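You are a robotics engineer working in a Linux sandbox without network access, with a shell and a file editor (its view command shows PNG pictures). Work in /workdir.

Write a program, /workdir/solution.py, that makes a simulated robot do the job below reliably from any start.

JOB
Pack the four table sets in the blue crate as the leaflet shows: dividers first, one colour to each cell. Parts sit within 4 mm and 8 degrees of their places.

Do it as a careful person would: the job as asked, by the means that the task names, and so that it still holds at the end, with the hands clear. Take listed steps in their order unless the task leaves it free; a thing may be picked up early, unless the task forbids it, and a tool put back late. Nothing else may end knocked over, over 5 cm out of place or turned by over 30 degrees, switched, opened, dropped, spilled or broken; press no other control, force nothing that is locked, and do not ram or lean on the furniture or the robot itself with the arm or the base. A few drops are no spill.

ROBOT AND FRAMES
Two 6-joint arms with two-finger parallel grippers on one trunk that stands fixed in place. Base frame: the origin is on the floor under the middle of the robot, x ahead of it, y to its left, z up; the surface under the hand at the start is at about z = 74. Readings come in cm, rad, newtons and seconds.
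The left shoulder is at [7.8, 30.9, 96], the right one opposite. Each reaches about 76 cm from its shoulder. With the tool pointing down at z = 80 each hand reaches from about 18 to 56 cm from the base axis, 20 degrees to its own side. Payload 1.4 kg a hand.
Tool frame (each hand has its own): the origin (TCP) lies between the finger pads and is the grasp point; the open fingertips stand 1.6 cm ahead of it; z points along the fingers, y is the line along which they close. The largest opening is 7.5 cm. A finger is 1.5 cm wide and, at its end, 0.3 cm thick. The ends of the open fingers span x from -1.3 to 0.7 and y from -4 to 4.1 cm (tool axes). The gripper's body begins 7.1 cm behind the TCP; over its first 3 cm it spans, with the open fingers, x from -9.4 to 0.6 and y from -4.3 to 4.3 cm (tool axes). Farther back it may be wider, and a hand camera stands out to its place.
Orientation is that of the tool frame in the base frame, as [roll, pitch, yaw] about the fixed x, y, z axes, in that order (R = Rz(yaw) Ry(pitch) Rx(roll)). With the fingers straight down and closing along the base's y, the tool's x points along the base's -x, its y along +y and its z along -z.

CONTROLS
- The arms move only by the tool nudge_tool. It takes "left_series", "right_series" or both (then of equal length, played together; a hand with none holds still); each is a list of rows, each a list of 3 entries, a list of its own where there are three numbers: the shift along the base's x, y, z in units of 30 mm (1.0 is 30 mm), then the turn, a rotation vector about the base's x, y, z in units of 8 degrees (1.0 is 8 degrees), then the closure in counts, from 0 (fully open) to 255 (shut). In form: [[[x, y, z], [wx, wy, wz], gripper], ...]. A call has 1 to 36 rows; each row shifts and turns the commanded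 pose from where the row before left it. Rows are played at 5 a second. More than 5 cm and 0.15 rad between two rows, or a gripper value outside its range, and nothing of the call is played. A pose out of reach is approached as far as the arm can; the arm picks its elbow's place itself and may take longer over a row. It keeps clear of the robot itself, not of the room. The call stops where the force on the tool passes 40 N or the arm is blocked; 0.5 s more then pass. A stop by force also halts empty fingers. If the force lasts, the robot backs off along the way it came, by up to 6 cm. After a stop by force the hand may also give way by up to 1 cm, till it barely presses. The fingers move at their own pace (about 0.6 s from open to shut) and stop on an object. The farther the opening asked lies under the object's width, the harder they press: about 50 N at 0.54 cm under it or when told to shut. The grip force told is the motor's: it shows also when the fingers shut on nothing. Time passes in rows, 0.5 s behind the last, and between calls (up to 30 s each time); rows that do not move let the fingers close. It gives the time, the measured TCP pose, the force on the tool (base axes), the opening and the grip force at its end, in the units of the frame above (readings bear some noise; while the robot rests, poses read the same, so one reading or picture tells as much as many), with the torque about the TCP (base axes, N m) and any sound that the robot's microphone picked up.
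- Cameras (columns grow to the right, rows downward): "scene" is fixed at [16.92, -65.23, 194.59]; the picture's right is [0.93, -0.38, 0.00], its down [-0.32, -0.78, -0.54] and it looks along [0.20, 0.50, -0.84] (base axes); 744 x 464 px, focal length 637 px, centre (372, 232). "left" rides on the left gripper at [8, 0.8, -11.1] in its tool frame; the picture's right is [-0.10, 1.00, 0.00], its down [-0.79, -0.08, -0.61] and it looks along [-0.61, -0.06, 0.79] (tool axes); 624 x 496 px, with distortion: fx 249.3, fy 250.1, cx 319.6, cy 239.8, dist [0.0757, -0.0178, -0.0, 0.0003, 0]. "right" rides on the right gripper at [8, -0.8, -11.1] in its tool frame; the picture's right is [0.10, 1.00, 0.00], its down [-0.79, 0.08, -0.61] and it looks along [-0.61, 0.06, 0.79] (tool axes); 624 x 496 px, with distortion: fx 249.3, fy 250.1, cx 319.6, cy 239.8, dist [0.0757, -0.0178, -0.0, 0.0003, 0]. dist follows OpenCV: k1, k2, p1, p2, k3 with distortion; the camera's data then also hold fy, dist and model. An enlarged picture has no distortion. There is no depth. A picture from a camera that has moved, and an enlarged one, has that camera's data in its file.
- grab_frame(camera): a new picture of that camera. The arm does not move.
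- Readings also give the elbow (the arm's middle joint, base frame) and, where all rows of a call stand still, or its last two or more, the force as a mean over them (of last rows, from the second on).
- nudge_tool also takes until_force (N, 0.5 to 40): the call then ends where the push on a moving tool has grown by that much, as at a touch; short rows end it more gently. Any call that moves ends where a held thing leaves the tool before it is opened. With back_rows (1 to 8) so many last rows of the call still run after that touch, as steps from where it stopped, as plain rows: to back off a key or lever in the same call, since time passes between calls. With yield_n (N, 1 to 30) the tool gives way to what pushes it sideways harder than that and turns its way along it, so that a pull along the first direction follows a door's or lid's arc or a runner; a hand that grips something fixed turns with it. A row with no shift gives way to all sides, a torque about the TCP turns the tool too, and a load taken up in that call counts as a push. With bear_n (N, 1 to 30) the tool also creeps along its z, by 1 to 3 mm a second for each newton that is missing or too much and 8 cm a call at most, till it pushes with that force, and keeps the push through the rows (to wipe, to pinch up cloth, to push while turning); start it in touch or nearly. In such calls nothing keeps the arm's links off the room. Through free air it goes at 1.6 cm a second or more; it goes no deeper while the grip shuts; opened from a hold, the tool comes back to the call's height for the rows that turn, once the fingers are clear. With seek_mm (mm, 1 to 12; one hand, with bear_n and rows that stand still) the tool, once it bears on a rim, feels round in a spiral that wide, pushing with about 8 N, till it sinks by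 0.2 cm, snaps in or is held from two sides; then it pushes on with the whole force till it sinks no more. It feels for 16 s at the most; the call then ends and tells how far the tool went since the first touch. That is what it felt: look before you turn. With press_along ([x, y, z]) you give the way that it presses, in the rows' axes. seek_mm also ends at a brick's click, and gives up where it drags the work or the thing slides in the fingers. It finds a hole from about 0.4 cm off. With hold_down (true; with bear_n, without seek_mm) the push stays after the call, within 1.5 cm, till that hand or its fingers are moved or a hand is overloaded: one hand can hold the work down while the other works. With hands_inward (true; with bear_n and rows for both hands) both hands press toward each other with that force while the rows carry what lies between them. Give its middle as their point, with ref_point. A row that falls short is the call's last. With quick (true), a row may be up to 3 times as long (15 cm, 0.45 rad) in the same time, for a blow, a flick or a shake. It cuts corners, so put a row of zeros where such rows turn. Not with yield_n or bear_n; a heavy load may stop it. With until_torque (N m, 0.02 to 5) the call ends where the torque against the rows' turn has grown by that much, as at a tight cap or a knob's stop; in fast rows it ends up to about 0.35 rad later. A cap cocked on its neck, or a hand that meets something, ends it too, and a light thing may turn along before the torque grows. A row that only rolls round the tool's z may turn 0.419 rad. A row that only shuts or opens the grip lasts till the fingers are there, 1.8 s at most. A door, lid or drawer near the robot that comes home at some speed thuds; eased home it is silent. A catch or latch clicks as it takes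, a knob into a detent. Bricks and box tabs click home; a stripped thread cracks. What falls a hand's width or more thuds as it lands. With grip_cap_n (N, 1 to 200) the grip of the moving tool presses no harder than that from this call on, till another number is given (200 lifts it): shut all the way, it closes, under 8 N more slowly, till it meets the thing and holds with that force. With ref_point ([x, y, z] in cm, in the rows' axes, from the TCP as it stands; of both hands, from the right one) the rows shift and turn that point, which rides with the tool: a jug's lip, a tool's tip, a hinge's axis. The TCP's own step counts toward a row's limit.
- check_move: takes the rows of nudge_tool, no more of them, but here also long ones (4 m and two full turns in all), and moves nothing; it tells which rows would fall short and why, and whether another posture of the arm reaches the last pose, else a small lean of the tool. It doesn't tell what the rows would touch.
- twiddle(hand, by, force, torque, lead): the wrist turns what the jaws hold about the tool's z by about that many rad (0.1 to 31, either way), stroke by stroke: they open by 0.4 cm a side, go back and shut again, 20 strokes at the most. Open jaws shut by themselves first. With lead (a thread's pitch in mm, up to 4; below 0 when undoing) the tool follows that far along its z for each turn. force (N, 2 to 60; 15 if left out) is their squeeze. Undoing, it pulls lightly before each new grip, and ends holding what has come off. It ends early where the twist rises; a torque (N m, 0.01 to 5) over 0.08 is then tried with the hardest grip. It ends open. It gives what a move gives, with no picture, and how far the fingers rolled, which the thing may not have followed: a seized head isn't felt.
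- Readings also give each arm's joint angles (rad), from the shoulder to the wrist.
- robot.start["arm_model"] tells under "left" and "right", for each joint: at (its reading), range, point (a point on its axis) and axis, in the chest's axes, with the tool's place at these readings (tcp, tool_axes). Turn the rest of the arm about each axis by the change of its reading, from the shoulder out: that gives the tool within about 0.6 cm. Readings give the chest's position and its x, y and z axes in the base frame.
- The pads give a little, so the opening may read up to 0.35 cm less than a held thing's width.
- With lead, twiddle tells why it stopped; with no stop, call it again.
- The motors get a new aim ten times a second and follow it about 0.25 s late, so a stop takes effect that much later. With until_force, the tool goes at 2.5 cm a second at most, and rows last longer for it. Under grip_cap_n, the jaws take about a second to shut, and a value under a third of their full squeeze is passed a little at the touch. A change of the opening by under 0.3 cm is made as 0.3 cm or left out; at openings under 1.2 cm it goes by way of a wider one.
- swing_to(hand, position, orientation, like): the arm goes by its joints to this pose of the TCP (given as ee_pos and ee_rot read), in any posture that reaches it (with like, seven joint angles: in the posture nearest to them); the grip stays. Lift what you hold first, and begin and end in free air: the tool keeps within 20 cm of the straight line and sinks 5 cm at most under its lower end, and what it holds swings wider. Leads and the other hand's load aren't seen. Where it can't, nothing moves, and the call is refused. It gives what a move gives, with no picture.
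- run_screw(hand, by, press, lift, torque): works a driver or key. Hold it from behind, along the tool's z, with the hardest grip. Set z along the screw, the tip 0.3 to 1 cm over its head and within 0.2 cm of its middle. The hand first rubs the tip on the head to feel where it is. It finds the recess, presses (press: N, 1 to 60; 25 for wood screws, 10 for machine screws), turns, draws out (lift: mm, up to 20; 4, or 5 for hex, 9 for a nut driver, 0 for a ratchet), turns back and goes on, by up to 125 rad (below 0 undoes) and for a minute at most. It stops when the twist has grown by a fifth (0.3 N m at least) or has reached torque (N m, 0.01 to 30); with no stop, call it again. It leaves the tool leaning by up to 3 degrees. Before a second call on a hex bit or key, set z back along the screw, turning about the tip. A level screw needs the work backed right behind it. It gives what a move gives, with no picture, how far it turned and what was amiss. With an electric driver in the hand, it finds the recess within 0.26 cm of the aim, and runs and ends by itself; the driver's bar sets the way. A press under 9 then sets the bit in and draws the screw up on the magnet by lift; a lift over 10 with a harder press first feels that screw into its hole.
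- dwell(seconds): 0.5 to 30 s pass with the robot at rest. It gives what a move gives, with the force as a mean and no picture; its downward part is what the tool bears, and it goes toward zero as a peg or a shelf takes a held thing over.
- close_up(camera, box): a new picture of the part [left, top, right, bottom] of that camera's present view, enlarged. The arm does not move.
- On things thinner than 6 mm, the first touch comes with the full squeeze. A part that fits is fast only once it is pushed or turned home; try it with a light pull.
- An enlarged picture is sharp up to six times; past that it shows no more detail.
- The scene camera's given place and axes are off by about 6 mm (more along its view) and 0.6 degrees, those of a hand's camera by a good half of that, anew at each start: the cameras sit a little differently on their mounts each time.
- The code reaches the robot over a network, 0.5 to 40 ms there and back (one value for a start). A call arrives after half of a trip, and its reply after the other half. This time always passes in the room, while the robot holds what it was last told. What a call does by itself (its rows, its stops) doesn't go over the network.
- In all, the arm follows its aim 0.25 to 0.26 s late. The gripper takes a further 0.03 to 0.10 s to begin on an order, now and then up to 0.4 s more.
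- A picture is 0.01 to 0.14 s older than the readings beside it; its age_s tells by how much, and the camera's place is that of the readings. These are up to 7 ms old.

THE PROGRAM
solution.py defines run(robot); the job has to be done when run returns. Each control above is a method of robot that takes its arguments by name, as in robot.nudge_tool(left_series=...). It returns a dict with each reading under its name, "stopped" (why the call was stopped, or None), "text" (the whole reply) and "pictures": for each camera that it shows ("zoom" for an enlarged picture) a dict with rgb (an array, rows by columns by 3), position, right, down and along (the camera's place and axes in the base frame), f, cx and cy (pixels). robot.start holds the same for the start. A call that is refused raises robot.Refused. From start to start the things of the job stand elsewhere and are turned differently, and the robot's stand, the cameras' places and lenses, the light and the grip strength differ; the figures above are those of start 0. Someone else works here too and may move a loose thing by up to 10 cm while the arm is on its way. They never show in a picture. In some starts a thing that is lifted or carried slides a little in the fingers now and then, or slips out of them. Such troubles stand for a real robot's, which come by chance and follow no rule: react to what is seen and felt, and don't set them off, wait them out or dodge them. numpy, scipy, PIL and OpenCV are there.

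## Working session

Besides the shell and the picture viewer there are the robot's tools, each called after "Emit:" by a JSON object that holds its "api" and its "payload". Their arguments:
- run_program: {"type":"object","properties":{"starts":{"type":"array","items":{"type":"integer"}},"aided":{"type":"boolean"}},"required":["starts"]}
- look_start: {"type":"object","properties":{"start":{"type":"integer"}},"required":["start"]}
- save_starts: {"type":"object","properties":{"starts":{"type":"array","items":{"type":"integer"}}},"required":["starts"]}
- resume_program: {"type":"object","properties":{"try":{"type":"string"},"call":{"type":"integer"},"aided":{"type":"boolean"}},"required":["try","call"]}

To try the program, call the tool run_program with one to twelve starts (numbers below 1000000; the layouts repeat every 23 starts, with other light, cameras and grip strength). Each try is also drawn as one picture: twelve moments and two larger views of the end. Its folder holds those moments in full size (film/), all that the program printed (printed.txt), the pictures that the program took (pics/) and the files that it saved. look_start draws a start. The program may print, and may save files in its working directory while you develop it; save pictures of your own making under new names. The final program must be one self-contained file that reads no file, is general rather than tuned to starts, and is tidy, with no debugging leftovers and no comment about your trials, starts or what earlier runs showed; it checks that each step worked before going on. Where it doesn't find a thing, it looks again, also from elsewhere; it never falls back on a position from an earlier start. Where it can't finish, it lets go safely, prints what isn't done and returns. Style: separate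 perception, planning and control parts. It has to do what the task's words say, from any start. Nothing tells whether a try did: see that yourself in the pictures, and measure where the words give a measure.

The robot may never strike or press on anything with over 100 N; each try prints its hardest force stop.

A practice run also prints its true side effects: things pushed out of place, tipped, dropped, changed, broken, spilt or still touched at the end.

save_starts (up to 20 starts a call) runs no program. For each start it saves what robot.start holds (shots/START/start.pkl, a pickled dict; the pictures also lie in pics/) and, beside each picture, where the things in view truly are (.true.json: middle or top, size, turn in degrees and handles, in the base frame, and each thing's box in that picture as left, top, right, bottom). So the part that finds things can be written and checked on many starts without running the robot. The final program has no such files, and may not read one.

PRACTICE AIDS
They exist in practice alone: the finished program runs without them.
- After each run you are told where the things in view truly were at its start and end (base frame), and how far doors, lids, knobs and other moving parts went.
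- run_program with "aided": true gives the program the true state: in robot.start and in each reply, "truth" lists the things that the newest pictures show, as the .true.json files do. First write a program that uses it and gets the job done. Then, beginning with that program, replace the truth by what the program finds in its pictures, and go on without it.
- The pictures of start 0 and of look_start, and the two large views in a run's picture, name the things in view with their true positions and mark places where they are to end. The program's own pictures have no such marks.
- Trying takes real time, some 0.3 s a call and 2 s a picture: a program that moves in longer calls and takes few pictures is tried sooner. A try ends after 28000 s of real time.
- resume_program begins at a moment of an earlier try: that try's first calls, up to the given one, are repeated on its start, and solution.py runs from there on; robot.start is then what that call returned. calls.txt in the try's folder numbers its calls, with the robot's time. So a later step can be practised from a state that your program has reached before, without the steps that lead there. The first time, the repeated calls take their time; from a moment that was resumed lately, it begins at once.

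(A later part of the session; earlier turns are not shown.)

```bash
cd /workdir && wc -l src/*.py && cat dev/build.sh && cat dev/lg.sh && cat dev/rep.py && cat src/a_base.py src/b_shapes.py
```

```text
   172 src/a_base.py
   211 src/b_shapes.py
   297 src/c_perception.py
   384 src/d_world.py
   371 src/e_planning.py
   163 src/f_control.py
   267 src/g_task.py
   105 src/z_dev.py
  1970 total
cd /workdir; if [ "$1" = final ]; then cat src/[a-y]_*.py > solution.py; else cat src/[a-z]_*.py $1 > solution.py; fi; python3 -c "import solution"; wc -l solution.py
awk -v a=$2 -v b=$3 '$1>=a&&$1<=b' /workdir/runs/$1/log.txt | sed -E 's/ +/ /g; s/\[ /[/g; s/ \]/]/g; s/\.([] ])/\1/g; s/ dq \[[^]]*\]//; s/look True/L/; s/true-est/te/' | cut -d' ' -f2,4- | grep -v -E "move . \[-?0(\.[0-2][0-9]?)? -?0(\.[0-2][0-9]?)? -?0(\.[01][0-9]?)?\]" | cut -c1-${4:-190}
def rep(f,*pairs):
    f='/workdir/src/'+f; s=open(f).read()
    for a,b in zip(pairs[::2],pairs[1::2]):
        assert s.count(a)==1,(s.count(a),a); s=s.replace(a,b)
    open(f,'w').write(s)
"""Pack four table sets into the blue crate as the leaflet shows.

GEOMETRY    poses, the arms' kinematics, and the shapes of the hand and of the parts
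PERCEPTION  finds things in pictures, and tracks them together with the arms' own errors
PLANNING    chooses the arm, the grasp and free paths
CONTROL     drives the soft joints to true poses
TASK        the leaflet's steps, each one checked

Lengths are in cm and angles in rad. A pose is a 4 x 4 matrix. A twist is a small change of a pose in
its own axes: a shift, then a rotation vector.
"""
import itertools
import math
from collections import Counter, namedtuple

import cv2
import numpy as np
from scipy.ndimage import gaussian_filter1d, maximum_filter1d
from scipy.spatial import ConvexHull, KDTree
from scipy.spatial.transform import Rotation

# ======================================================================================================
# GEOMETRY
# ======================================================================================================

DEG = math.pi / 180
X, Y, Z = np.eye(3)
TABLE_Z = 74.0
TRAY_Z = TABLE_Z + 0.4


def shift(x=0.0, y=0.0, z=0.0):
    pose = np.eye(4)
    pose[:3, 3] = x, y, z
    return pose


def turn(axis, angle):
    """A rotation about the axis named 'x', 'y' or 'z'."""
    i, j = {'x': (1, 2), 'y': (2, 0), 'z': (0, 1)}[axis]
    pose = np.eye(4)
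    pose[i, i] = pose[j, j] = math.cos(angle)
    pose[j, i] = math.sin(angle)
    pose[i, j] = -pose[j, i]
    return pose


def inverse(pose):
    result = np.eye(4)
    result[:3, :3] = pose[:3, :3].T
    result[:3, 3] = -pose[:3, 3] @ pose[:3, :3]
    return result


def from_twist(twist):
    pose = shift(*twist[:3])
    pose[:3, :3] = cv2.Rodrigues(np.array(twist[3:], float))[0]
    return pose


def rotation_vector(matrix):
    skew = np.array([matrix[2, 1] - matrix[1, 2], matrix[0, 2] - matrix[2, 0], matrix[1, 0] - matrix[0, 1]]) / 2
    sine, cosine = math.sqrt(skew @ skew), (matrix[0, 0] + matrix[1, 1] + matrix[2, 2] - 1) / 2
    if cosine < -0.99:
        return Rotation.from_matrix(matrix[:3, :3]).as_rotvec()
    return skew * math.atan2(sine, cosine) / sine if sine > 1e-12 else skew


def twist_between(start, end):
    change = inverse(start) @ end
    return np.concatenate([change[:3, 3], rotation_vector(change)])


def apply(pose, points):
    return np.asarray(points) @ pose[:3, :3].T + pose[:3, 3]


def moved(pose, vector):
    """The pose shifted by a vector that is given in the parent's axes."""
    return shift(*vector) @ pose


def unit(vectors):
    return vectors / (np.linalg.norm(vectors, axis=-1, keepdims=True) + 1e-12)


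def ramp(value, zero, one):
    return np.clip((value - zero) / (one - zero), 0, 1)


def tilt_of(pose):
    return math.acos(min(1.0, max(-1.0, pose[2, 2])))


# ------------------------------------------------------------------------------------------------------
# Kinematics: base turn, shoulder, elbow, wrist pitch, wrist yaw, roll
# ------------------------------------------------------------------------------------------------------

HANDS = ('left', 'right')
SIDE = {'left': 1, 'right': -1}
JOINT_LOW = np.array([-2.48, -1.43, 0.36, -1.43, 0.14, -1.95])
JOINT_HIGH = np.array([2.91, 1.95, 2.95, 1.43, 3.0, 1.95])
SHOULDER_OFFSET, UPPER_ARM, FOREARM, WRIST_LINK = 2.0, 26.4, (24.5, 0.0, 6.0), 7.4
WRIST_TO_TOOL = turn('y', math.pi / 2) @ shift(4.4, 0, 16.63)
TOOL_TO_WRIST = inverse(WRIST_TO_TOOL)


def arm_base(hand):
    return np.array([6.0, 30.0 * SIDE[hand], 96.0])


def link_frames(hand, q):
    """The poses of the upper arm, the forearm, the wrist link and the tool."""
    side = SIDE[hand]
    upper = shift(*arm_base(hand)) @ turn('z', -side * q[0]) @ shift(SHOULDER_OFFSET) @ turn('y', q[1])
    fore = upper @ shift(z=UPPER_ARM) @ turn('y', q[2] - math.pi / 2)
    wrist = fore @ shift(*FOREARM) @ turn('y', q[3])
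    flange = wrist @ shift(WRIST_LINK) @ turn('z', side * (q[4] - math.pi / 2)) @ turn('x', -side * q[5])
    return upper, fore, wrist, flange @ WRIST_TO_TOOL


def tool_at(hand, q):
    return link_frames(hand, q)[3]


def joints_for(hand, tool):
    """The joint angles that give a tool pose, whatever their limits; None if it is too far away."""
    side = SIDE[hand]
    flange = tool @ TOOL_TO_WRIST
    centre = flange[:3, 3] - arm_base(hand)
    azimuth = math.atan2(centre[1], centre[0])
    in_plane = turn('z', -azimuth) @ flange
    yaw = math.asin(min(1.0, max(-1.0, in_plane[1, 0])))
    pitch = math.atan2(-in_plane[2, 0], in_plane[0, 0])
    out = math.hypot(centre[0], centre[1]) - SHOULDER_OFFSET - WRIST_LINK * math.cos(pitch)
    up = centre[2] + WRIST_LINK * math.sin(pitch)
    forearm = math.hypot(*FOREARM)
    cosine = (out ** 2 + up ** 2 - UPPER_ARM ** 2 - forearm ** 2) / (2 * UPPER_ARM * forearm)
    if abs(cosine) > 1:
        return None
    bend = math.acos(cosine)
    shoulder = math.atan2(out, up) - math.atan2(forearm * math.sin(bend), UPPER_ARM + forearm * cosine)
    elbow = bend + math.atan2(FOREARM[2], FOREARM[0])
    roll = turn('z', -yaw) @ turn('y', -pitch) @ in_plane
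    return np.array([-side * azimuth, shoulder, elbow, pitch - shoulder - elbow + math.pi / 2,
                     math.pi / 2 + side * yaw, -side * math.atan2(roll[2, 1], roll[1, 1])])


def joint_room(q):
    """How far the joints are from their nearest limit; negative beyond it or out of reach."""
    return -1.0 if q is None else min((q - JOINT_LOW).min(), (JOINT_HIGH - q).min())


def gravity_torques(hand, q):
    """The torque (N m) that the arm's own weight puts on each joint."""
    upper, fore, wrist, tool = link_frames(hand, q)
    pivots = [upper[:3, 3], fore[:3, 3], wrist[:3, 3], apply(wrist, WRIST_LINK * X)]
    axes = [upper[:3, 1]] * 3 + [SIDE[hand] * wrist[:3, 2]]
    centres = np.array([(pivots[0] + pivots[1]) / 2, (pivots[1] + pivots[2]) / 2, pivots[3],
                        pivots[3] + 6.4 * tool[:3, 2]])
    weights = 0.0981 * np.array([1.47, 0.98, 0.47, 1.1])
    torques = np.zeros(6)
    for i, (pivot, axis) in enumerate(zip(pivots, axes)):
        lever = weights[i:] @ (centres[i:] - pivot)
        torques[i + 1] = lever[0] * axis[1] - lever[1] * axis[0]
    return torques


def tool_jacobian(hand, q):
    """The tool's twist for a turn of each joint."""
    tool = tool_at(hand, q)
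    return np.column_stack([twist_between(tool, tool_at(hand, q + 1e-5 * step)) / 1e-5 for step in np.eye(6)])


# ------------------------------------------------------------------------------------------------------
# Shapes. The origin of a thing is the middle of its foot, with z up.
# ------------------------------------------------------------------------------------------------------

# What an edge looks like: the end of the thing's colour, a thin rim, or a step into shade.
BORDER, BEAD, SHADE = range(3)
BEAD_RADIUS = 0.15

# Points on visible edges, each with the outward normal of the plane through the edge and the eye.
Outline = namedtuple('Outline', 'points normals looks')


def joined(outlines):
    return Outline(*(np.concatenate(column) for column in zip(*outlines)))


def box(x, y, z):
    return np.array(list(itertools.product(x, y, z)), float)


def circle(count):
    angles = np.arange(count) * 2 * math.pi / count
    return np.stack([np.cos(angles), np.sin(angles), np.zeros(count)], axis=1)


def behind(points, triangles, slack):
    """Which points lie more than slack behind a triangle, as seen from the origin."""
    first, second, third = triangles.transpose(1, 0, 2)
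    duals = np.stack([np.cross(second, third), np.cross(third, first), np.cross(first, second)])
    volumes = (duals[0] * first).sum(axis=1)
    weights = (duals / np.where(abs(volumes) < 1e-9, np.inf, volumes)[:, None]) @ points.T
    distances = np.linalg.norm(points, axis=1)
    return ((weights > 0).all(axis=0) & (weights.sum(axis=0) * (distances - slack) > distances)).any(axis=0)


class Solid:
    """A convex body."""

    def __init__(self, points):
        hull = ConvexHull(points)
        self.corners = points[hull.vertices]
        self.low, self.high = points.min(axis=0), points.max(axis=0)
        self.planes = np.unique(hull.equations.round(5), axis=0)
        self.triangles = points[hull.simplices]
        normals = hull.equations[:, :3]
        self.creases = [(points[np.delete(hull.simplices[face], k)], normals[[face, other]])
                        for (face, k), other in np.ndenumerate(hull.neighbors)
                        if face < other and normals[face] @ normals[other] < 0.9999]

    def crease_points(self, spacing):
        """Points along the edges, with the edge's direction and the normals of its two faces."""
        for (start, end), faces in self.creases:
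            count = math.ceil(np.linalg.norm(end - start) / spacing)
            for i in range(count):
                yield start + (end - start) * (i + 0.5) / count, unit(end - start), faces

    def distance(self, points, limit):
        """The distance to the nearest point, up to a limit; negative if a point is inside."""
        near = points[((points > self.low - limit) & (points < self.high + limit)).all(axis=1)]
        return (near @ self.planes[:, :3].T + self.planes[:, 3]).max(axis=1).min(initial=limit)


class Shape:
    """A union of convex bodies. Faces that are seen more obliquely than by the angle gloss only mirror the room."""

    def __init__(self, pieces, bulky=False, gloss=0.0):
        self.solids, self.gloss = [Solid(piece) for piece in pieces], gloss
        self.corners = np.concatenate([solid.corners for solid in self.solids])
        self.triangles = np.concatenate([solid.triangles for solid in self.solids])
        creases = [entry for solid in self.solids for entry in solid.crease_points(0.45)]
        self.edge_points, self.edge_directions, self.edge_faces = (np.array(column) for column in zip(*creases))
        points = np.concatenate([self.corners, self.surface_points(400) if bulky else self.edge_points])
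        self.cloud = points[np.unique((points / 0.3).round(), axis=0, return_index=True)[1]]
        self.middle = (self.corners.min(axis=0) + self.corners.max(axis=0)) / 2
        self.radius = np.linalg.norm(self.corners - self.middle, axis=1).max()

    def outline(self, eye):
        rays = self.edge_points - eye
        facing = np.einsum('nfi,ni->nf', self.edge_faces, unit(rays))
        rim = (facing.min(axis=1) < -self.gloss) & (facing.max(axis=1) > -self.gloss)
        rim &= abs((unit(rays) * self.edge_directions).sum(axis=1)) < 0.97
        normals = unit(np.cross(self.edge_directions[rim], rays[rim]))
        normals *= np.sign((normals * self.edge_faces[rim].sum(axis=1)).sum(axis=1))[:, None]
        free = ~behind(rays[rim] + 0.05 * normals, self.triangles - eye, -1e3) | (facing[rim].max(axis=1) < 0)
        return Outline(self.edge_points[rim][free], normals[free], np.full(free.sum(), BORDER))

    def surface_points(self, count):
        """Points spread evenly over the surface."""
        random = np.random.default_rng(0)
        sides = self.triangles[:, 1:] - self.triangles[:, :1]
        areas = np.cumsum(np.linalg.norm(np.cross(sides[:, 0], sides[:, 1]), axis=1))
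        chosen = self.triangles[np.searchsorted(areas, (np.arange(count) + 0.5) / count * areas[-1])]
        return np.einsum('nk,nki->ni', random.dirichlet([2, 2, 2], count), chosen)


class Vessel(Shape):
    """A dish, bowl or cup: a turned wall, given as (radius, height) pairs, under a beaded rim."""

    def __init__(self, wall, rim):
        self.wall = np.array(wall, float)
        self.rim_radius, self.rim_z = rim
        profile = wall[:-1] + [(self.rim_radius + BEAD_RADIUS, self.rim_z + BEAD_RADIUS / 2)]
        super().__init__([np.concatenate([radius * circle(28) + z * Z for radius, z in profile])])

    def rim_points(self, count):
        return self.rim_radius * circle(count) + self.rim_z * Z

    def outline(self, eye):
        return joined([self.rim_outline(eye, False), self.wall_outline(eye)])

    def rim_outline(self, eye, painted):
        """The bead; unless it is painted, its outer side stands for it where no wall shows beyond."""
        radial, points = circle(72), self.rim_points(72)
        normals = unit(np.cross(points - eye, np.cross(Z, radial))) * np.sign(eye[2] - self.rim_z)
        widening, rise = unit(self.wall[-1] - self.wall[-2])
        border = (unit(eye - points) * (rise * radial - widening * Z)).sum(axis=1) < (-2 if painted else 0.03)
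        return Outline(points + BEAD_RADIUS * normals * border[:, None], normals, np.where(border, BORDER, BEAD))

    def wall_outline(self, eye):
        """The two flanks of the upper wall."""
        widening, rise = unit(self.wall[-1] - self.wall[-2])
        radii, heights = np.linspace(self.wall[-2], self.wall[-1], 10)[1:-1].T
        cosine = (radii[0] + widening / rise * (eye[2] - heights[0])) / math.hypot(eye[0], eye[1])
        points, normals = [], []
        for sign in (-1, 1) if abs(cosine) < 0.8 else ():
            radial = turn('z', math.atan2(eye[1], eye[0]) + sign * math.acos(cosine))[:3, 0]
            points += [radius * radial + z * Z for radius, z in zip(radii, heights)]
            normals += [rise * radial - widening * Z] * len(radii)
        return Outline(np.reshape(points, (-1, 3)), np.reshape(normals, (-1, 3)), np.full(len(points), BORDER))


class Crate(Shape):
    """The crate, with a slot in the middle of each wall and a pocket in each corner."""
    HALF, HEIGHT, FLOOR, CELL, POCKET, POCKET_TOP = 13.1, 4.6, 0.4, 6.475, 11.05, 3.4

    def __init__(self):
        wall = box((self.HALF - 0.3, self.HALF), (-self.HALF, self.HALF), (0, self.HEIGHT))
        slot = box((12.0, 12.8), (-0.5, 0.5), (0, self.HEIGHT))
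        pocket = apply(shift(self.POCKET, self.POCKET) @ turn('z', 45 * DEG),
                       box((-0.6, 0.6), (-0.95, 0.95), (0, self.POCKET_TOP)))
        floor = box((-self.HALF, self.HALF), (-self.HALF, self.HALF), (0, self.FLOOR))
        super().__init__([floor] + [apply(turn('z', quarter * 90 * DEG), piece)
                                    for quarter in range(4) for piece in (wall, slot, pocket)])

    def outline(self, eye):
        """The outer side of the walls' rounded tops."""
        rounding, sides = 0.12, []
        for outward in circle(4):
            along = np.cross(Z, outward)
            points = ((self.HALF - rounding) * outward + (self.HEIGHT - rounding) * Z
                      + np.linspace(-12.5, 12.5, 44)[:, None] * along)
            normals = unit(np.cross(points - eye, along))
            if eye @ outward > self.HALF + 0.06 * eye[2]:
                sides.append(Outline(points + rounding * (0.87 * outward + 0.5 * Z), normals, np.full(44, SHADE)))
            else:
                sides.append(Outline(points + rounding * normals, normals, np.full(44, BORDER)))
        return joined(sides)


def divider_shape(bridge):
    """A strip along x; bridge is the range of heights that its notch leaves standing."""
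    sides = (-0.15, 0.15)
    return Shape([box((-12.7, -0.21), sides, (0, 4.2)), box((0.21, 12.7), sides, (0, 4.2)),
                  box((-0.21, 0.21), sides, bridge)], gloss=0.12)


def spoon_shape():
    """A spoon that stands on its handle, with its hollow toward -x."""
    ring = np.roll(circle(20), 1, axis=1)
    head = np.concatenate([ring * (0, width, length) + (depth, 0, 10.2)
                           for depth, width, length in ((-0.2, 1.9, 2.4), (0.0, 1.9, 2.4), (0.9, 1.1, 1.3))])
    neck = np.concatenate([box((-0.2, 0.2), (-0.55, 0.55), (7.0,)), box((-0.2, 0.2), (-0.78, 0.78), (8.0,))])
    return Shape([box((-0.2, 0.2), (-0.55, 0.55), (0, 7.0)), neck, head])


CRATE = Crate()
DIVIDERS = {'yellow': divider_shape((0, 2.1)), 'red': divider_shape((2.1, 4.2))}
SHAPES = {'crate': CRATE, 'spoon': spoon_shape(),
          'dish': Vessel([(3.0, 0), (4.47, 1.2), (5.12, 2.2)], (5.05, 2.25)),
          'bowl': Vessel([(2.1, 0), (3.4, 1.2), (4.05, 2.4), (4.42, 4.5)], (4.35, 4.55)),
          'cup': Vessel([(1.55, 0), (2.3, 0.9), (2.6, 1.8), (2.8, 5.4)], (2.75, 5.45))}

# A finger's sections from its tip back: z, the x of its slanted side, and the y of its inner and outer face.
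FINGER_SECTIONS = ((1.51, -0.58, 0.03, 0.26), (0.0, -1.91, 0.03, 0.54), (-1.2, -2.97, 0.1, 0.77),
                   (-2.65, -4.3, 0.19, 1.38), (-4.35, -6.8, 0.27, 2.09), (-5.1, -9.4, 0.3, 2.4),
                   (-6.1, -9.4, 0.3, 2.45))
FINGER_FRONT, FULL_GAP = 0.49, 7.5


def finger_shape(sign, sections, margin=0.0):
    """The finger on one side of the tool's y, with the jaws shut."""
    slices = [box((back - margin, FINGER_FRONT + margin), (sign * (inner - margin), sign * (outer + margin)),
                  (z + margin,)) for z, back, inner, outer in sections]
    return Shape([np.concatenate(pair) for pair in zip(slices, slices[1:])])


FINGERS = {sign: finger_shape(sign, FINGER_SECTIONS) for sign in (-1, 1)}
FINGER_COVERS = {sign: finger_shape(sign, FINGER_SECTIONS, 0.15) for sign in (-1, 1)}
PALM = Shape([box((-9.6, 0.8), (-4.5, 4.5), (-8.8, -6.1)), box((-7.4, -1.4), (-3, 3), (-19.5, -8.8))], bulky=True)
HAND_CAMERA = {hand: Shape([box((7.2, 10.6), (0.9 * side - 1.4, 0.9 * side + 1.4), (-13.9, -10.5)),
                            box((-1.4, 7.2), (-0.5 * side, 1.3 * side), (-14.5, -11.7))])
               for hand, side in SIDE.items()}
ARM_LINKS = [Shape([np.concatenate(parts)], bulky=True) for parts in (
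    [box((-4.5, 4.5), (-5, 5), (-4, UPPER_ARM + 4.5))],
    [box((-4, 5), (-4.5, 4.5), (-4, 9.5)), box((28,), (-3.5, 3.5), (2.5, 9.5))],
    [box((-3,), (-3.5, 3.5), (-3, 5)), box((4, 11), (-3.5, 3.5), (-3.5, 10))])]
SHELF = (-8.0, 18.0), (-44.5, 44.5), (81.0, 88.0)
TRUNK = Shape([box(*SHELF), np.concatenate([3.3 * circle(8) + (-4, 0, z) for z in (88, 145)]),
               box((-8, 3), (-10, 10), (143, 153))])
```

```bash
cd /workdir && cat src/c_perception.py
```

```text
# ======================================================================================================
# PERCEPTION
# ======================================================================================================

RANDOM = np.random.default_rng(1)
PROFILE_STEP = 0.5


def colour_share(rgb, colour):
    """How surely pixels have a colour, from 0 to 1."""
    red, green, blue = np.moveaxis(rgb + 10, -1, 0)
    if colour == 'green':
        return np.minimum(ramp(red / green, 0.93, 0.84), ramp(blue / green, 1.15, 1.04))
    if colour == 'blue':
        return np.minimum.reduce([ramp(red / blue, 0.72, 0.6), ramp(red / green, 0.9, 0.82),
                                  ramp(green / blue, 0.9, 0.8)])
    if colour == 'yellow':
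        return np.minimum.reduce([ramp(blue / green, 0.7, 0.55), ramp(green / red, 0.58, 0.68),
                                  ramp(green / red, 1.1, 1.0)])
    if colour == 'red':
        return np.minimum(ramp(green / red, 0.6, 0.48), ramp(blue / red, 0.7, 0.55))
    grey = np.minimum.reduce([ramp(red / green, 1.24, 1.14), ramp(red / green, 0.8, 0.88),
                              ramp(blue / green, 0.7, 0.8)])
    if colour == 'white':
        return np.minimum.reduce([grey, ramp(blue / green, 1.45, 1.3), ramp(green, 35, 55)])
    return ramp(green, 130, 100)


def brightness(rgb):
    return rgb.mean(axis=-1) + 25


def ochre(rgb):
    return (rgb[..., 1] - rgb[..., 2]) / brightness(rgb)


class View:
    """A picture without distortion, with its camera's name and pose, and the arms' triangles in its axes."""

    def __init__(self, camera, picture, pose, robot):
        self.camera, self.pose, self.robot = camera, pose, robot
        self.rgb = np.asarray(picture['rgb'], np.float32)
        self.focal = picture['f']
        self.centre = np.array([picture['cx'], picture['cy']], float)
        self.size = np.array(self.rgb.shape[1::-1])

    def project(self, points):
        return points[..., :2] / np.maximum(points[..., 2:], 0.5) * self.focal + self.centre

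    def rays(self, pixels):
        return np.column_stack([(pixels - self.centre) / self.focal, np.ones(len(pixels))])

    def contains(self, points, margin=4):
        pixels = self.project(points)
        return (points[..., 2] > 2) & ((pixels > margin) & (pixels < self.size - 1 - margin)).all(axis=-1)

    @staticmethod
    def sample(image, pixels):
        pixels = np.clip(pixels, -1e4, 1e4).astype(np.float32)
        return cv2.remap(image, pixels, None, cv2.INTER_LINEAR, borderMode=cv2.BORDER_REPLICATE)

    def mask_of(self, triangles):
        """The pixels that triangles cover."""
        mask = np.zeros(self.rgb.shape[:2], np.uint8)
        for triangle in self.project(triangles[(triangles[..., 2] > 0.5).all(axis=1)]):
            cv2.fillConvexPoly(mask, triangle.round().astype(np.int32), 1)
        return cv2.dilate(mask, np.ones((3, 3), np.uint8)) > 0

    def likeness(self, thing, distance):
        """For each pixel, how well it could show the thing's telling colour."""
        smooth = cv2.GaussianBlur(self.rgb, (0, 0), 0.7)
        if thing.colour != 'white':
            return colour_share(smooth, thing.colour)

        def disc(width):
            return cv2.getStructuringElement(cv2.MORPH_ELLIPSE, (int(width * self.focal / distance) + 2 | 1,) * 2)

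        if thing.painted:
            ridges = ramp(cv2.morphologyEx(ochre(smooth), cv2.MORPH_TOPHAT, disc(0.9)), 0.04, 0.1)
            return cv2.dilate(ridges * ramp(smooth[..., 0] - smooth[..., 1], 0, 8), disc(0.3))
        light = np.log(brightness(smooth))
        return colour_share(smooth, 'white') * ramp(cv2.morphologyEx(light, cv2.MORPH_TOPHAT, disc(6)), 0.05, 0.25)


# ------------------------------------------------------------------------------------------------------
# Fitting an outline to the edges in a picture
# ------------------------------------------------------------------------------------------------------

def edge_profiles(view, colour, pixels, across, looks, scale, offsets):
    """Looks along each point's normal. Gives, per offset, how well an edge there fits, and its exact offset."""
    places = pixels[:, None] + offsets[:, None] * across[:, None]
    along = (across[:, ::-1] * (-1.2, 1.2))[:, None]
    rgb = sum(view.sample(view.rgb, places + k * along) for k in (-1, 0, 1)) / 3
    slope = gaussian_filter1d(rgb, 1.4, axis=1, order=1) / PROFILE_STEP / brightness(rgb)[..., None]
    contrast = np.linalg.norm(slope, axis=2)
    share = colour_share(gaussian_filter1d(rgb, 1.0, axis=1), colour)

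    def beside(values, distance):
        steps = np.rint(np.reshape(distance, (-1, 1)) / PROFILE_STEP).astype(int)
        return np.take_along_axis(values, np.clip(np.arange(len(offsets)) + steps, 0, len(offsets) - 1), axis=1)

    inside, outside, radius = beside(share, -2), beside(share, 2.5), BEAD_RADIUS * scale
    strength = contrast.copy()
    match = inside * (1 - (0.45 if colour in ('green', 'white', 'dark') else 1.0) * outside)
    if colour in DIVIDERS:
        # Over the crate, a divider's glossy side takes on so much blue that only the crate's own blue tells its end.
        blue = colour_share(gaussian_filter1d(rgb, 1.0, axis=1), 'blue')
        match = np.maximum(match, 0.8 * beside(blue, 2.5) * (1 - beside(blue, -2.5)))
    shade, bead = looks == SHADE, looks == BEAD
    strength[shade] = np.maximum(-slope.sum(axis=2) / 1.7, 0)[shade]
    match[shade] = np.maximum(inside, outside)[shade]
    if bead.any() and colour == 'white':
        tint = gaussian_filter1d(ochre(rgb), 1.0, axis=1)
        core = sum(beside(tint, k * radius) for k in np.linspace(-1, 1, 7)) / 7
        flanks = beside(tint, -radius - 2), beside(tint, radius + 2)
        strength[bead] = np.maximum(core - sum(flanks) / 2, 0)[bead]
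        match[bead] = ramp(core - np.maximum(*flanks), 0.01, 0.06)[bead]
    elif bead.any():
        strength[bead] = np.sqrt(beside(contrast, -radius) * beside(contrast, radius))[bead]
        match[bead] = 0.8 * beside(share, -radius - 2)[bead]

    before, after = beside(strength, -PROFILE_STEP), beside(strength, PROFILE_STEP)
    peaks = (strength > before) & (strength > after)
    exact = offsets + PROFILE_STEP * peaks * (after - before) / np.maximum(4 * strength - 2 * (before + after), 1e-9)
    return peaks * match * strength / (strength + 0.04), exact


def vote(evidence, offsets, jacobian, spread, tolerance):
    """The twist, among random ones, that puts the most outline points near fitting edges."""
    root, best = np.linalg.cholesky(spread), np.zeros((1, 6))
    for width in (1.2, 0.5, 0.25):
        reach = max(1.0, tolerance * width) / PROFILE_STEP
        near = gaussian_filter1d(maximum_filter1d(evidence, int(2 * reach) | 1, axis=1), reach / 2, axis=1)
        trials = np.concatenate([best, np.resize(best, (500, 6)) + width * RANDOM.standard_normal((500, 6))])
        places = np.rint((trials @ root.T @ jacobian.T - offsets[0]) / PROFILE_STEP).astype(int)
        scores = near[np.arange(len(near)), np.clip(places, 0, len(offsets) - 1)].mean(axis=1)
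        best = trials[np.argsort(0.004 * (trials ** 2).sum(axis=1) - scores)[:10]]
    return root @ best[0]


# A fitted pose in the camera's axes. The edges alone ask for the twist that solves information @ twist = pull.
# Of count visible points the share quality lies on edges; surprise is the squared deviation from the expected pose.
Sighting = namedtuple('Sighting', 'pose information pull quality count surprise')


def visible_outline(view, thing, pose, blockers):
    outline = thing.outline(inverse(pose)[:3, 3])
    points = apply(pose, outline.points)
    shown = view.contains(points)
    shown[shown] = ~behind(points[shown], blockers, 0.25)
    return Outline(*(column[shown] for column in outline))


def fit_outline(view, thing, expected, spread, blockers, start=None):
    """Fits a thing's pose near the expected one, whose twist has the covariance spread. None if too little shows."""
    prior = np.zeros((7, 7))
    prior[:6, :6], prior[6, 6] = np.linalg.inv(spread), 1.0
    pose, doubt = (expected, spread) if start is None else (start, spread / 9)
    for step in range(5):
        points, normals, looks = visible_outline(view, thing, pose, blockers)
        if len(points) < 14:
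            return None
        seen, across = apply(pose, points), normals @ pose[:2, :3].T
        scale = view.focal / (seen[:, 2] * np.linalg.norm(across, axis=1))
        jacobian = scale[:, None] * np.column_stack([normals, np.cross(points, normals)])
        noise = np.hypot(0.5, 0.025 * scale) * np.where((looks == BEAD) & (not thing.painted), 2, 1)
        deviation = np.minimum(np.sqrt(((jacobian @ doubt) * jacobian).sum(axis=1) + 2 * noise ** 2), 16)
        reach = math.ceil(3 * deviation.max() + BEAD_RADIUS * scale.max() + 4)
        offsets = np.arange(-reach, reach + 0.1, PROFILE_STEP)
        evidence, exact = edge_profiles(view, thing.colour, view.project(seen), unit(across), looks, scale, offsets)
        if step < 2 and np.median(deviation / noise) > 2.5:
            pose = pose @ from_twist(vote(evidence, offsets, jacobian, doubt, np.median(deviation) / 2))
            rough = jacobian / np.median(deviation)
            doubt = np.linalg.inv(np.linalg.inv(doubt) + 25 * rough.T @ rough / len(points))
            continue

        weighed = evidence * np.exp(-0.5 * (offsets / (1.5 * deviation[:, None])) ** 2)
        chosen = np.arange(len(points)), weighed.argmax(axis=1)
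        found, fitting = exact[chosen], ramp(evidence[chosen], 0.12, 0.35)
        # The seventh unknown lets the whole outline seem a little too wide or too narrow.
        design = np.column_stack([jacobian, np.hypot(0.25, 0.02 * scale)])
        so_far, change = np.append(twist_between(expected, pose), 0), np.zeros(7)
        for width in (deviation, (deviation + noise) / 2, noise, noise):
            weights = fitting / noise ** 2 / (1 + ((found - design @ change) / (2 * width)) ** 2) ** 2
            normal, pull = design.T * weights @ design, design.T @ (weights * found)
            change = np.linalg.solve(normal + prior, pull - prior @ so_far)
        quality = np.mean(fitting * (abs(found - design @ change) < 2.5 * noise))
        information = normal[:6, :6] - np.outer(normal[:6, 6], normal[:6, 6]) / (normal[6, 6] + 1)
        pull = pull[:6] - normal[:6, 6] * pull[6] / (normal[6, 6] + 1) - information @ change[:6]
        pose, doubt = pose @ from_twist(change[:6]), np.linalg.inv(prior[:6, :6] + information / 30)
        if step and abs(design[:, :6] @ change[:6]).max() < 0.3:
            break
    twist = twist_between(expected, pose)
    return Sighting(pose, information, pull, quality, len(points), twist @ prior[:6, :6] @ twist)


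# ------------------------------------------------------------------------------------------------------
# Searching a picture for a thing by its colour
# ------------------------------------------------------------------------------------------------------

def poses_from_twists(twists):
    poses = np.tile(np.eye(4), (len(twists), 1, 1))
    poses[:, :3, :3], poses[:, :3, 3] = Rotation.from_rotvec(twists[:, 3:]).as_matrix(), twists[:, :3]
    return poses


class ColourSearch:
    """Rates poses in the camera's axes: the thing's colour should fill its outline and end there."""

    def __init__(self, view, thing, distance, hidden):
        self.view, self.shape = view, thing.shape
        self.probes = self.shape.rim_points(28) if thing.painted else self.shape.surface_points(48)
        self.corners = self.shape.corners[ConvexHull(self.shape.corners).vertices]
        likeness = view.likeness(thing, distance)
        self.pixels = np.argwhere((likeness > 0.6) & ~hidden)[:, ::-1]
        self.map = cv2.GaussianBlur(np.where(hidden, 0.4, likeness).astype(np.float32), (0, 0), 1.0)
        self.map[[0, -1]] = self.map[:, [0, -1]] = 0.4

    def scores(self, poses):
        axes, origins = poses[:, :3, :3], poses[:, None, :3, 3]
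        rays = unit(axes @ self.shape.middle + origins[:, 0])
        sideways = unit(np.cross(rays[:, None], circle(14)))
        extremes = self.corners[(sideways @ axes @ self.corners.T).argmax(axis=2)]
        outside = extremes @ axes.transpose(0, 2, 1) + origins + 0.7 * sideways
        inside = self.probes @ axes.transpose(0, 2, 1) + origins
        filled, spilt = (self.view.sample(self.map, self.view.project(points)).mean(axis=1)
                         for points in (inside, outside))
        return filled - 0.6 * spilt

    def climb(self, poses, spread, rounds=6):
        """Improves each pose by ever smaller random twists. Gives the poses and their scores, the best first."""
        root, rows = np.linalg.cholesky(spread), np.arange(len(poses))
        for step in range(rounds):
            twists = 0.7 ** step * RANDOM.standard_normal((60, 6)) @ root.T
            twists[0] = 0
            trials = poses[:, None] @ poses_from_twists(twists)
            scores = self.scores(trials.reshape(-1, 4, 4)).reshape(len(poses), -1)
            poses = trials[rows, scores.argmax(axis=1)]
        order = np.argsort(-scores.max(axis=1))
        return poses[order], scores.max(axis=1)[order]

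    def near(self, expected, spread):
        """The best pose within the spread about an expected one."""
        poses = expected @ poses_from_twists(RANDOM.multivariate_normal(np.zeros(6), spread, 1000))
        return self.climb(poses[np.argsort(-self.scores(poses))[:10]], spread / 4)[0][0]

    def resting(self, camera, rest, yaws):
        """Likely poses of the thing on a level surface; rest is its pose there but for x, y and yaw."""
        if len(self.pixels) < 20:
            return []
        count = 4000
        rays = self.view.rays(RANDOM.choice(self.pixels, count)) @ camera[:3, :3].T
        poses = poses_from_twists(np.outer(RANDOM.uniform(*yaws, count), (0, 0, 0, 0, 0, 1))) @ rest
        probes = np.einsum('nij,nj->ni', poses[:, :3, :3], RANDOM.choice(self.probes, count)) + poses[:, :3, 3]
        depths = (probes[:, 2] - camera[2, 3]) / np.minimum(rays[:, 2], -0.05)
        poses[:, :2, 3] += (camera[:3, 3] + depths[:, None] * rays - probes)[:, :2]
        poses = inverse(camera) @ poses[on_table(poses[:, :3, 3]) & (unit(rays)[:, 2] < -0.4)]
        if not len(poses):
            return []
        poses = apart(poses[np.argsort(-self.scores(poses))], 1.5, 12)
        spread = resting_spread(rest, 0.15 * self.shape.radius, min(0.12, (yaws[1] - yaws[0]) / 8))
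        poses, scores = self.climb(poses, spread, 8)
        return apart(poses[scores > 0.5], 3.0, 5)


def on_table(points):
    return (points[..., 0] > 15) & (points[..., 0] < 75) & (abs(points[..., 1]) < 90)


def apart(poses, distance, count):
    """The first poses that keep a distance from each other."""
    chosen = []
    while len(poses) and len(chosen) < count:
        chosen.append(poses[0])
        poses = poses[np.linalg.norm(poses[:, :3, 3] - poses[0, :3, 3], axis=1) > distance]
    return np.array(chosen)


def spread_of(shifts, turns, about=np.eye(4)):
    """The covariance of a twist, from the deviations along and about the axes of the frame `about`."""
    root = adjoint(about) * np.concatenate([np.broadcast_to(shifts, 3), np.broadcast_to(turns, 3)])
    return root @ root.T + 1e-10 * np.eye(6)


def resting_spread(pose, slide, spin, rise=0.02, tip=0.002):
    """The spread of a thing that rests on a level surface."""
    return spread_of((slide, slide, rise), (tip, tip, spin), inverse(moved(pose, -pose[:3, 3])))


def adjoint(pose):
    """Turns a twist of a frame into the twist of its parent that moves the frame alike."""
    matrix = np.zeros((6, 6))
    matrix[:3, :3] = matrix[3:, 3:] = pose[:3, :3]
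    matrix[:3, 3:] = np.cross(pose[:3, 3], pose[:3, :3].T).T
    return matrix
```

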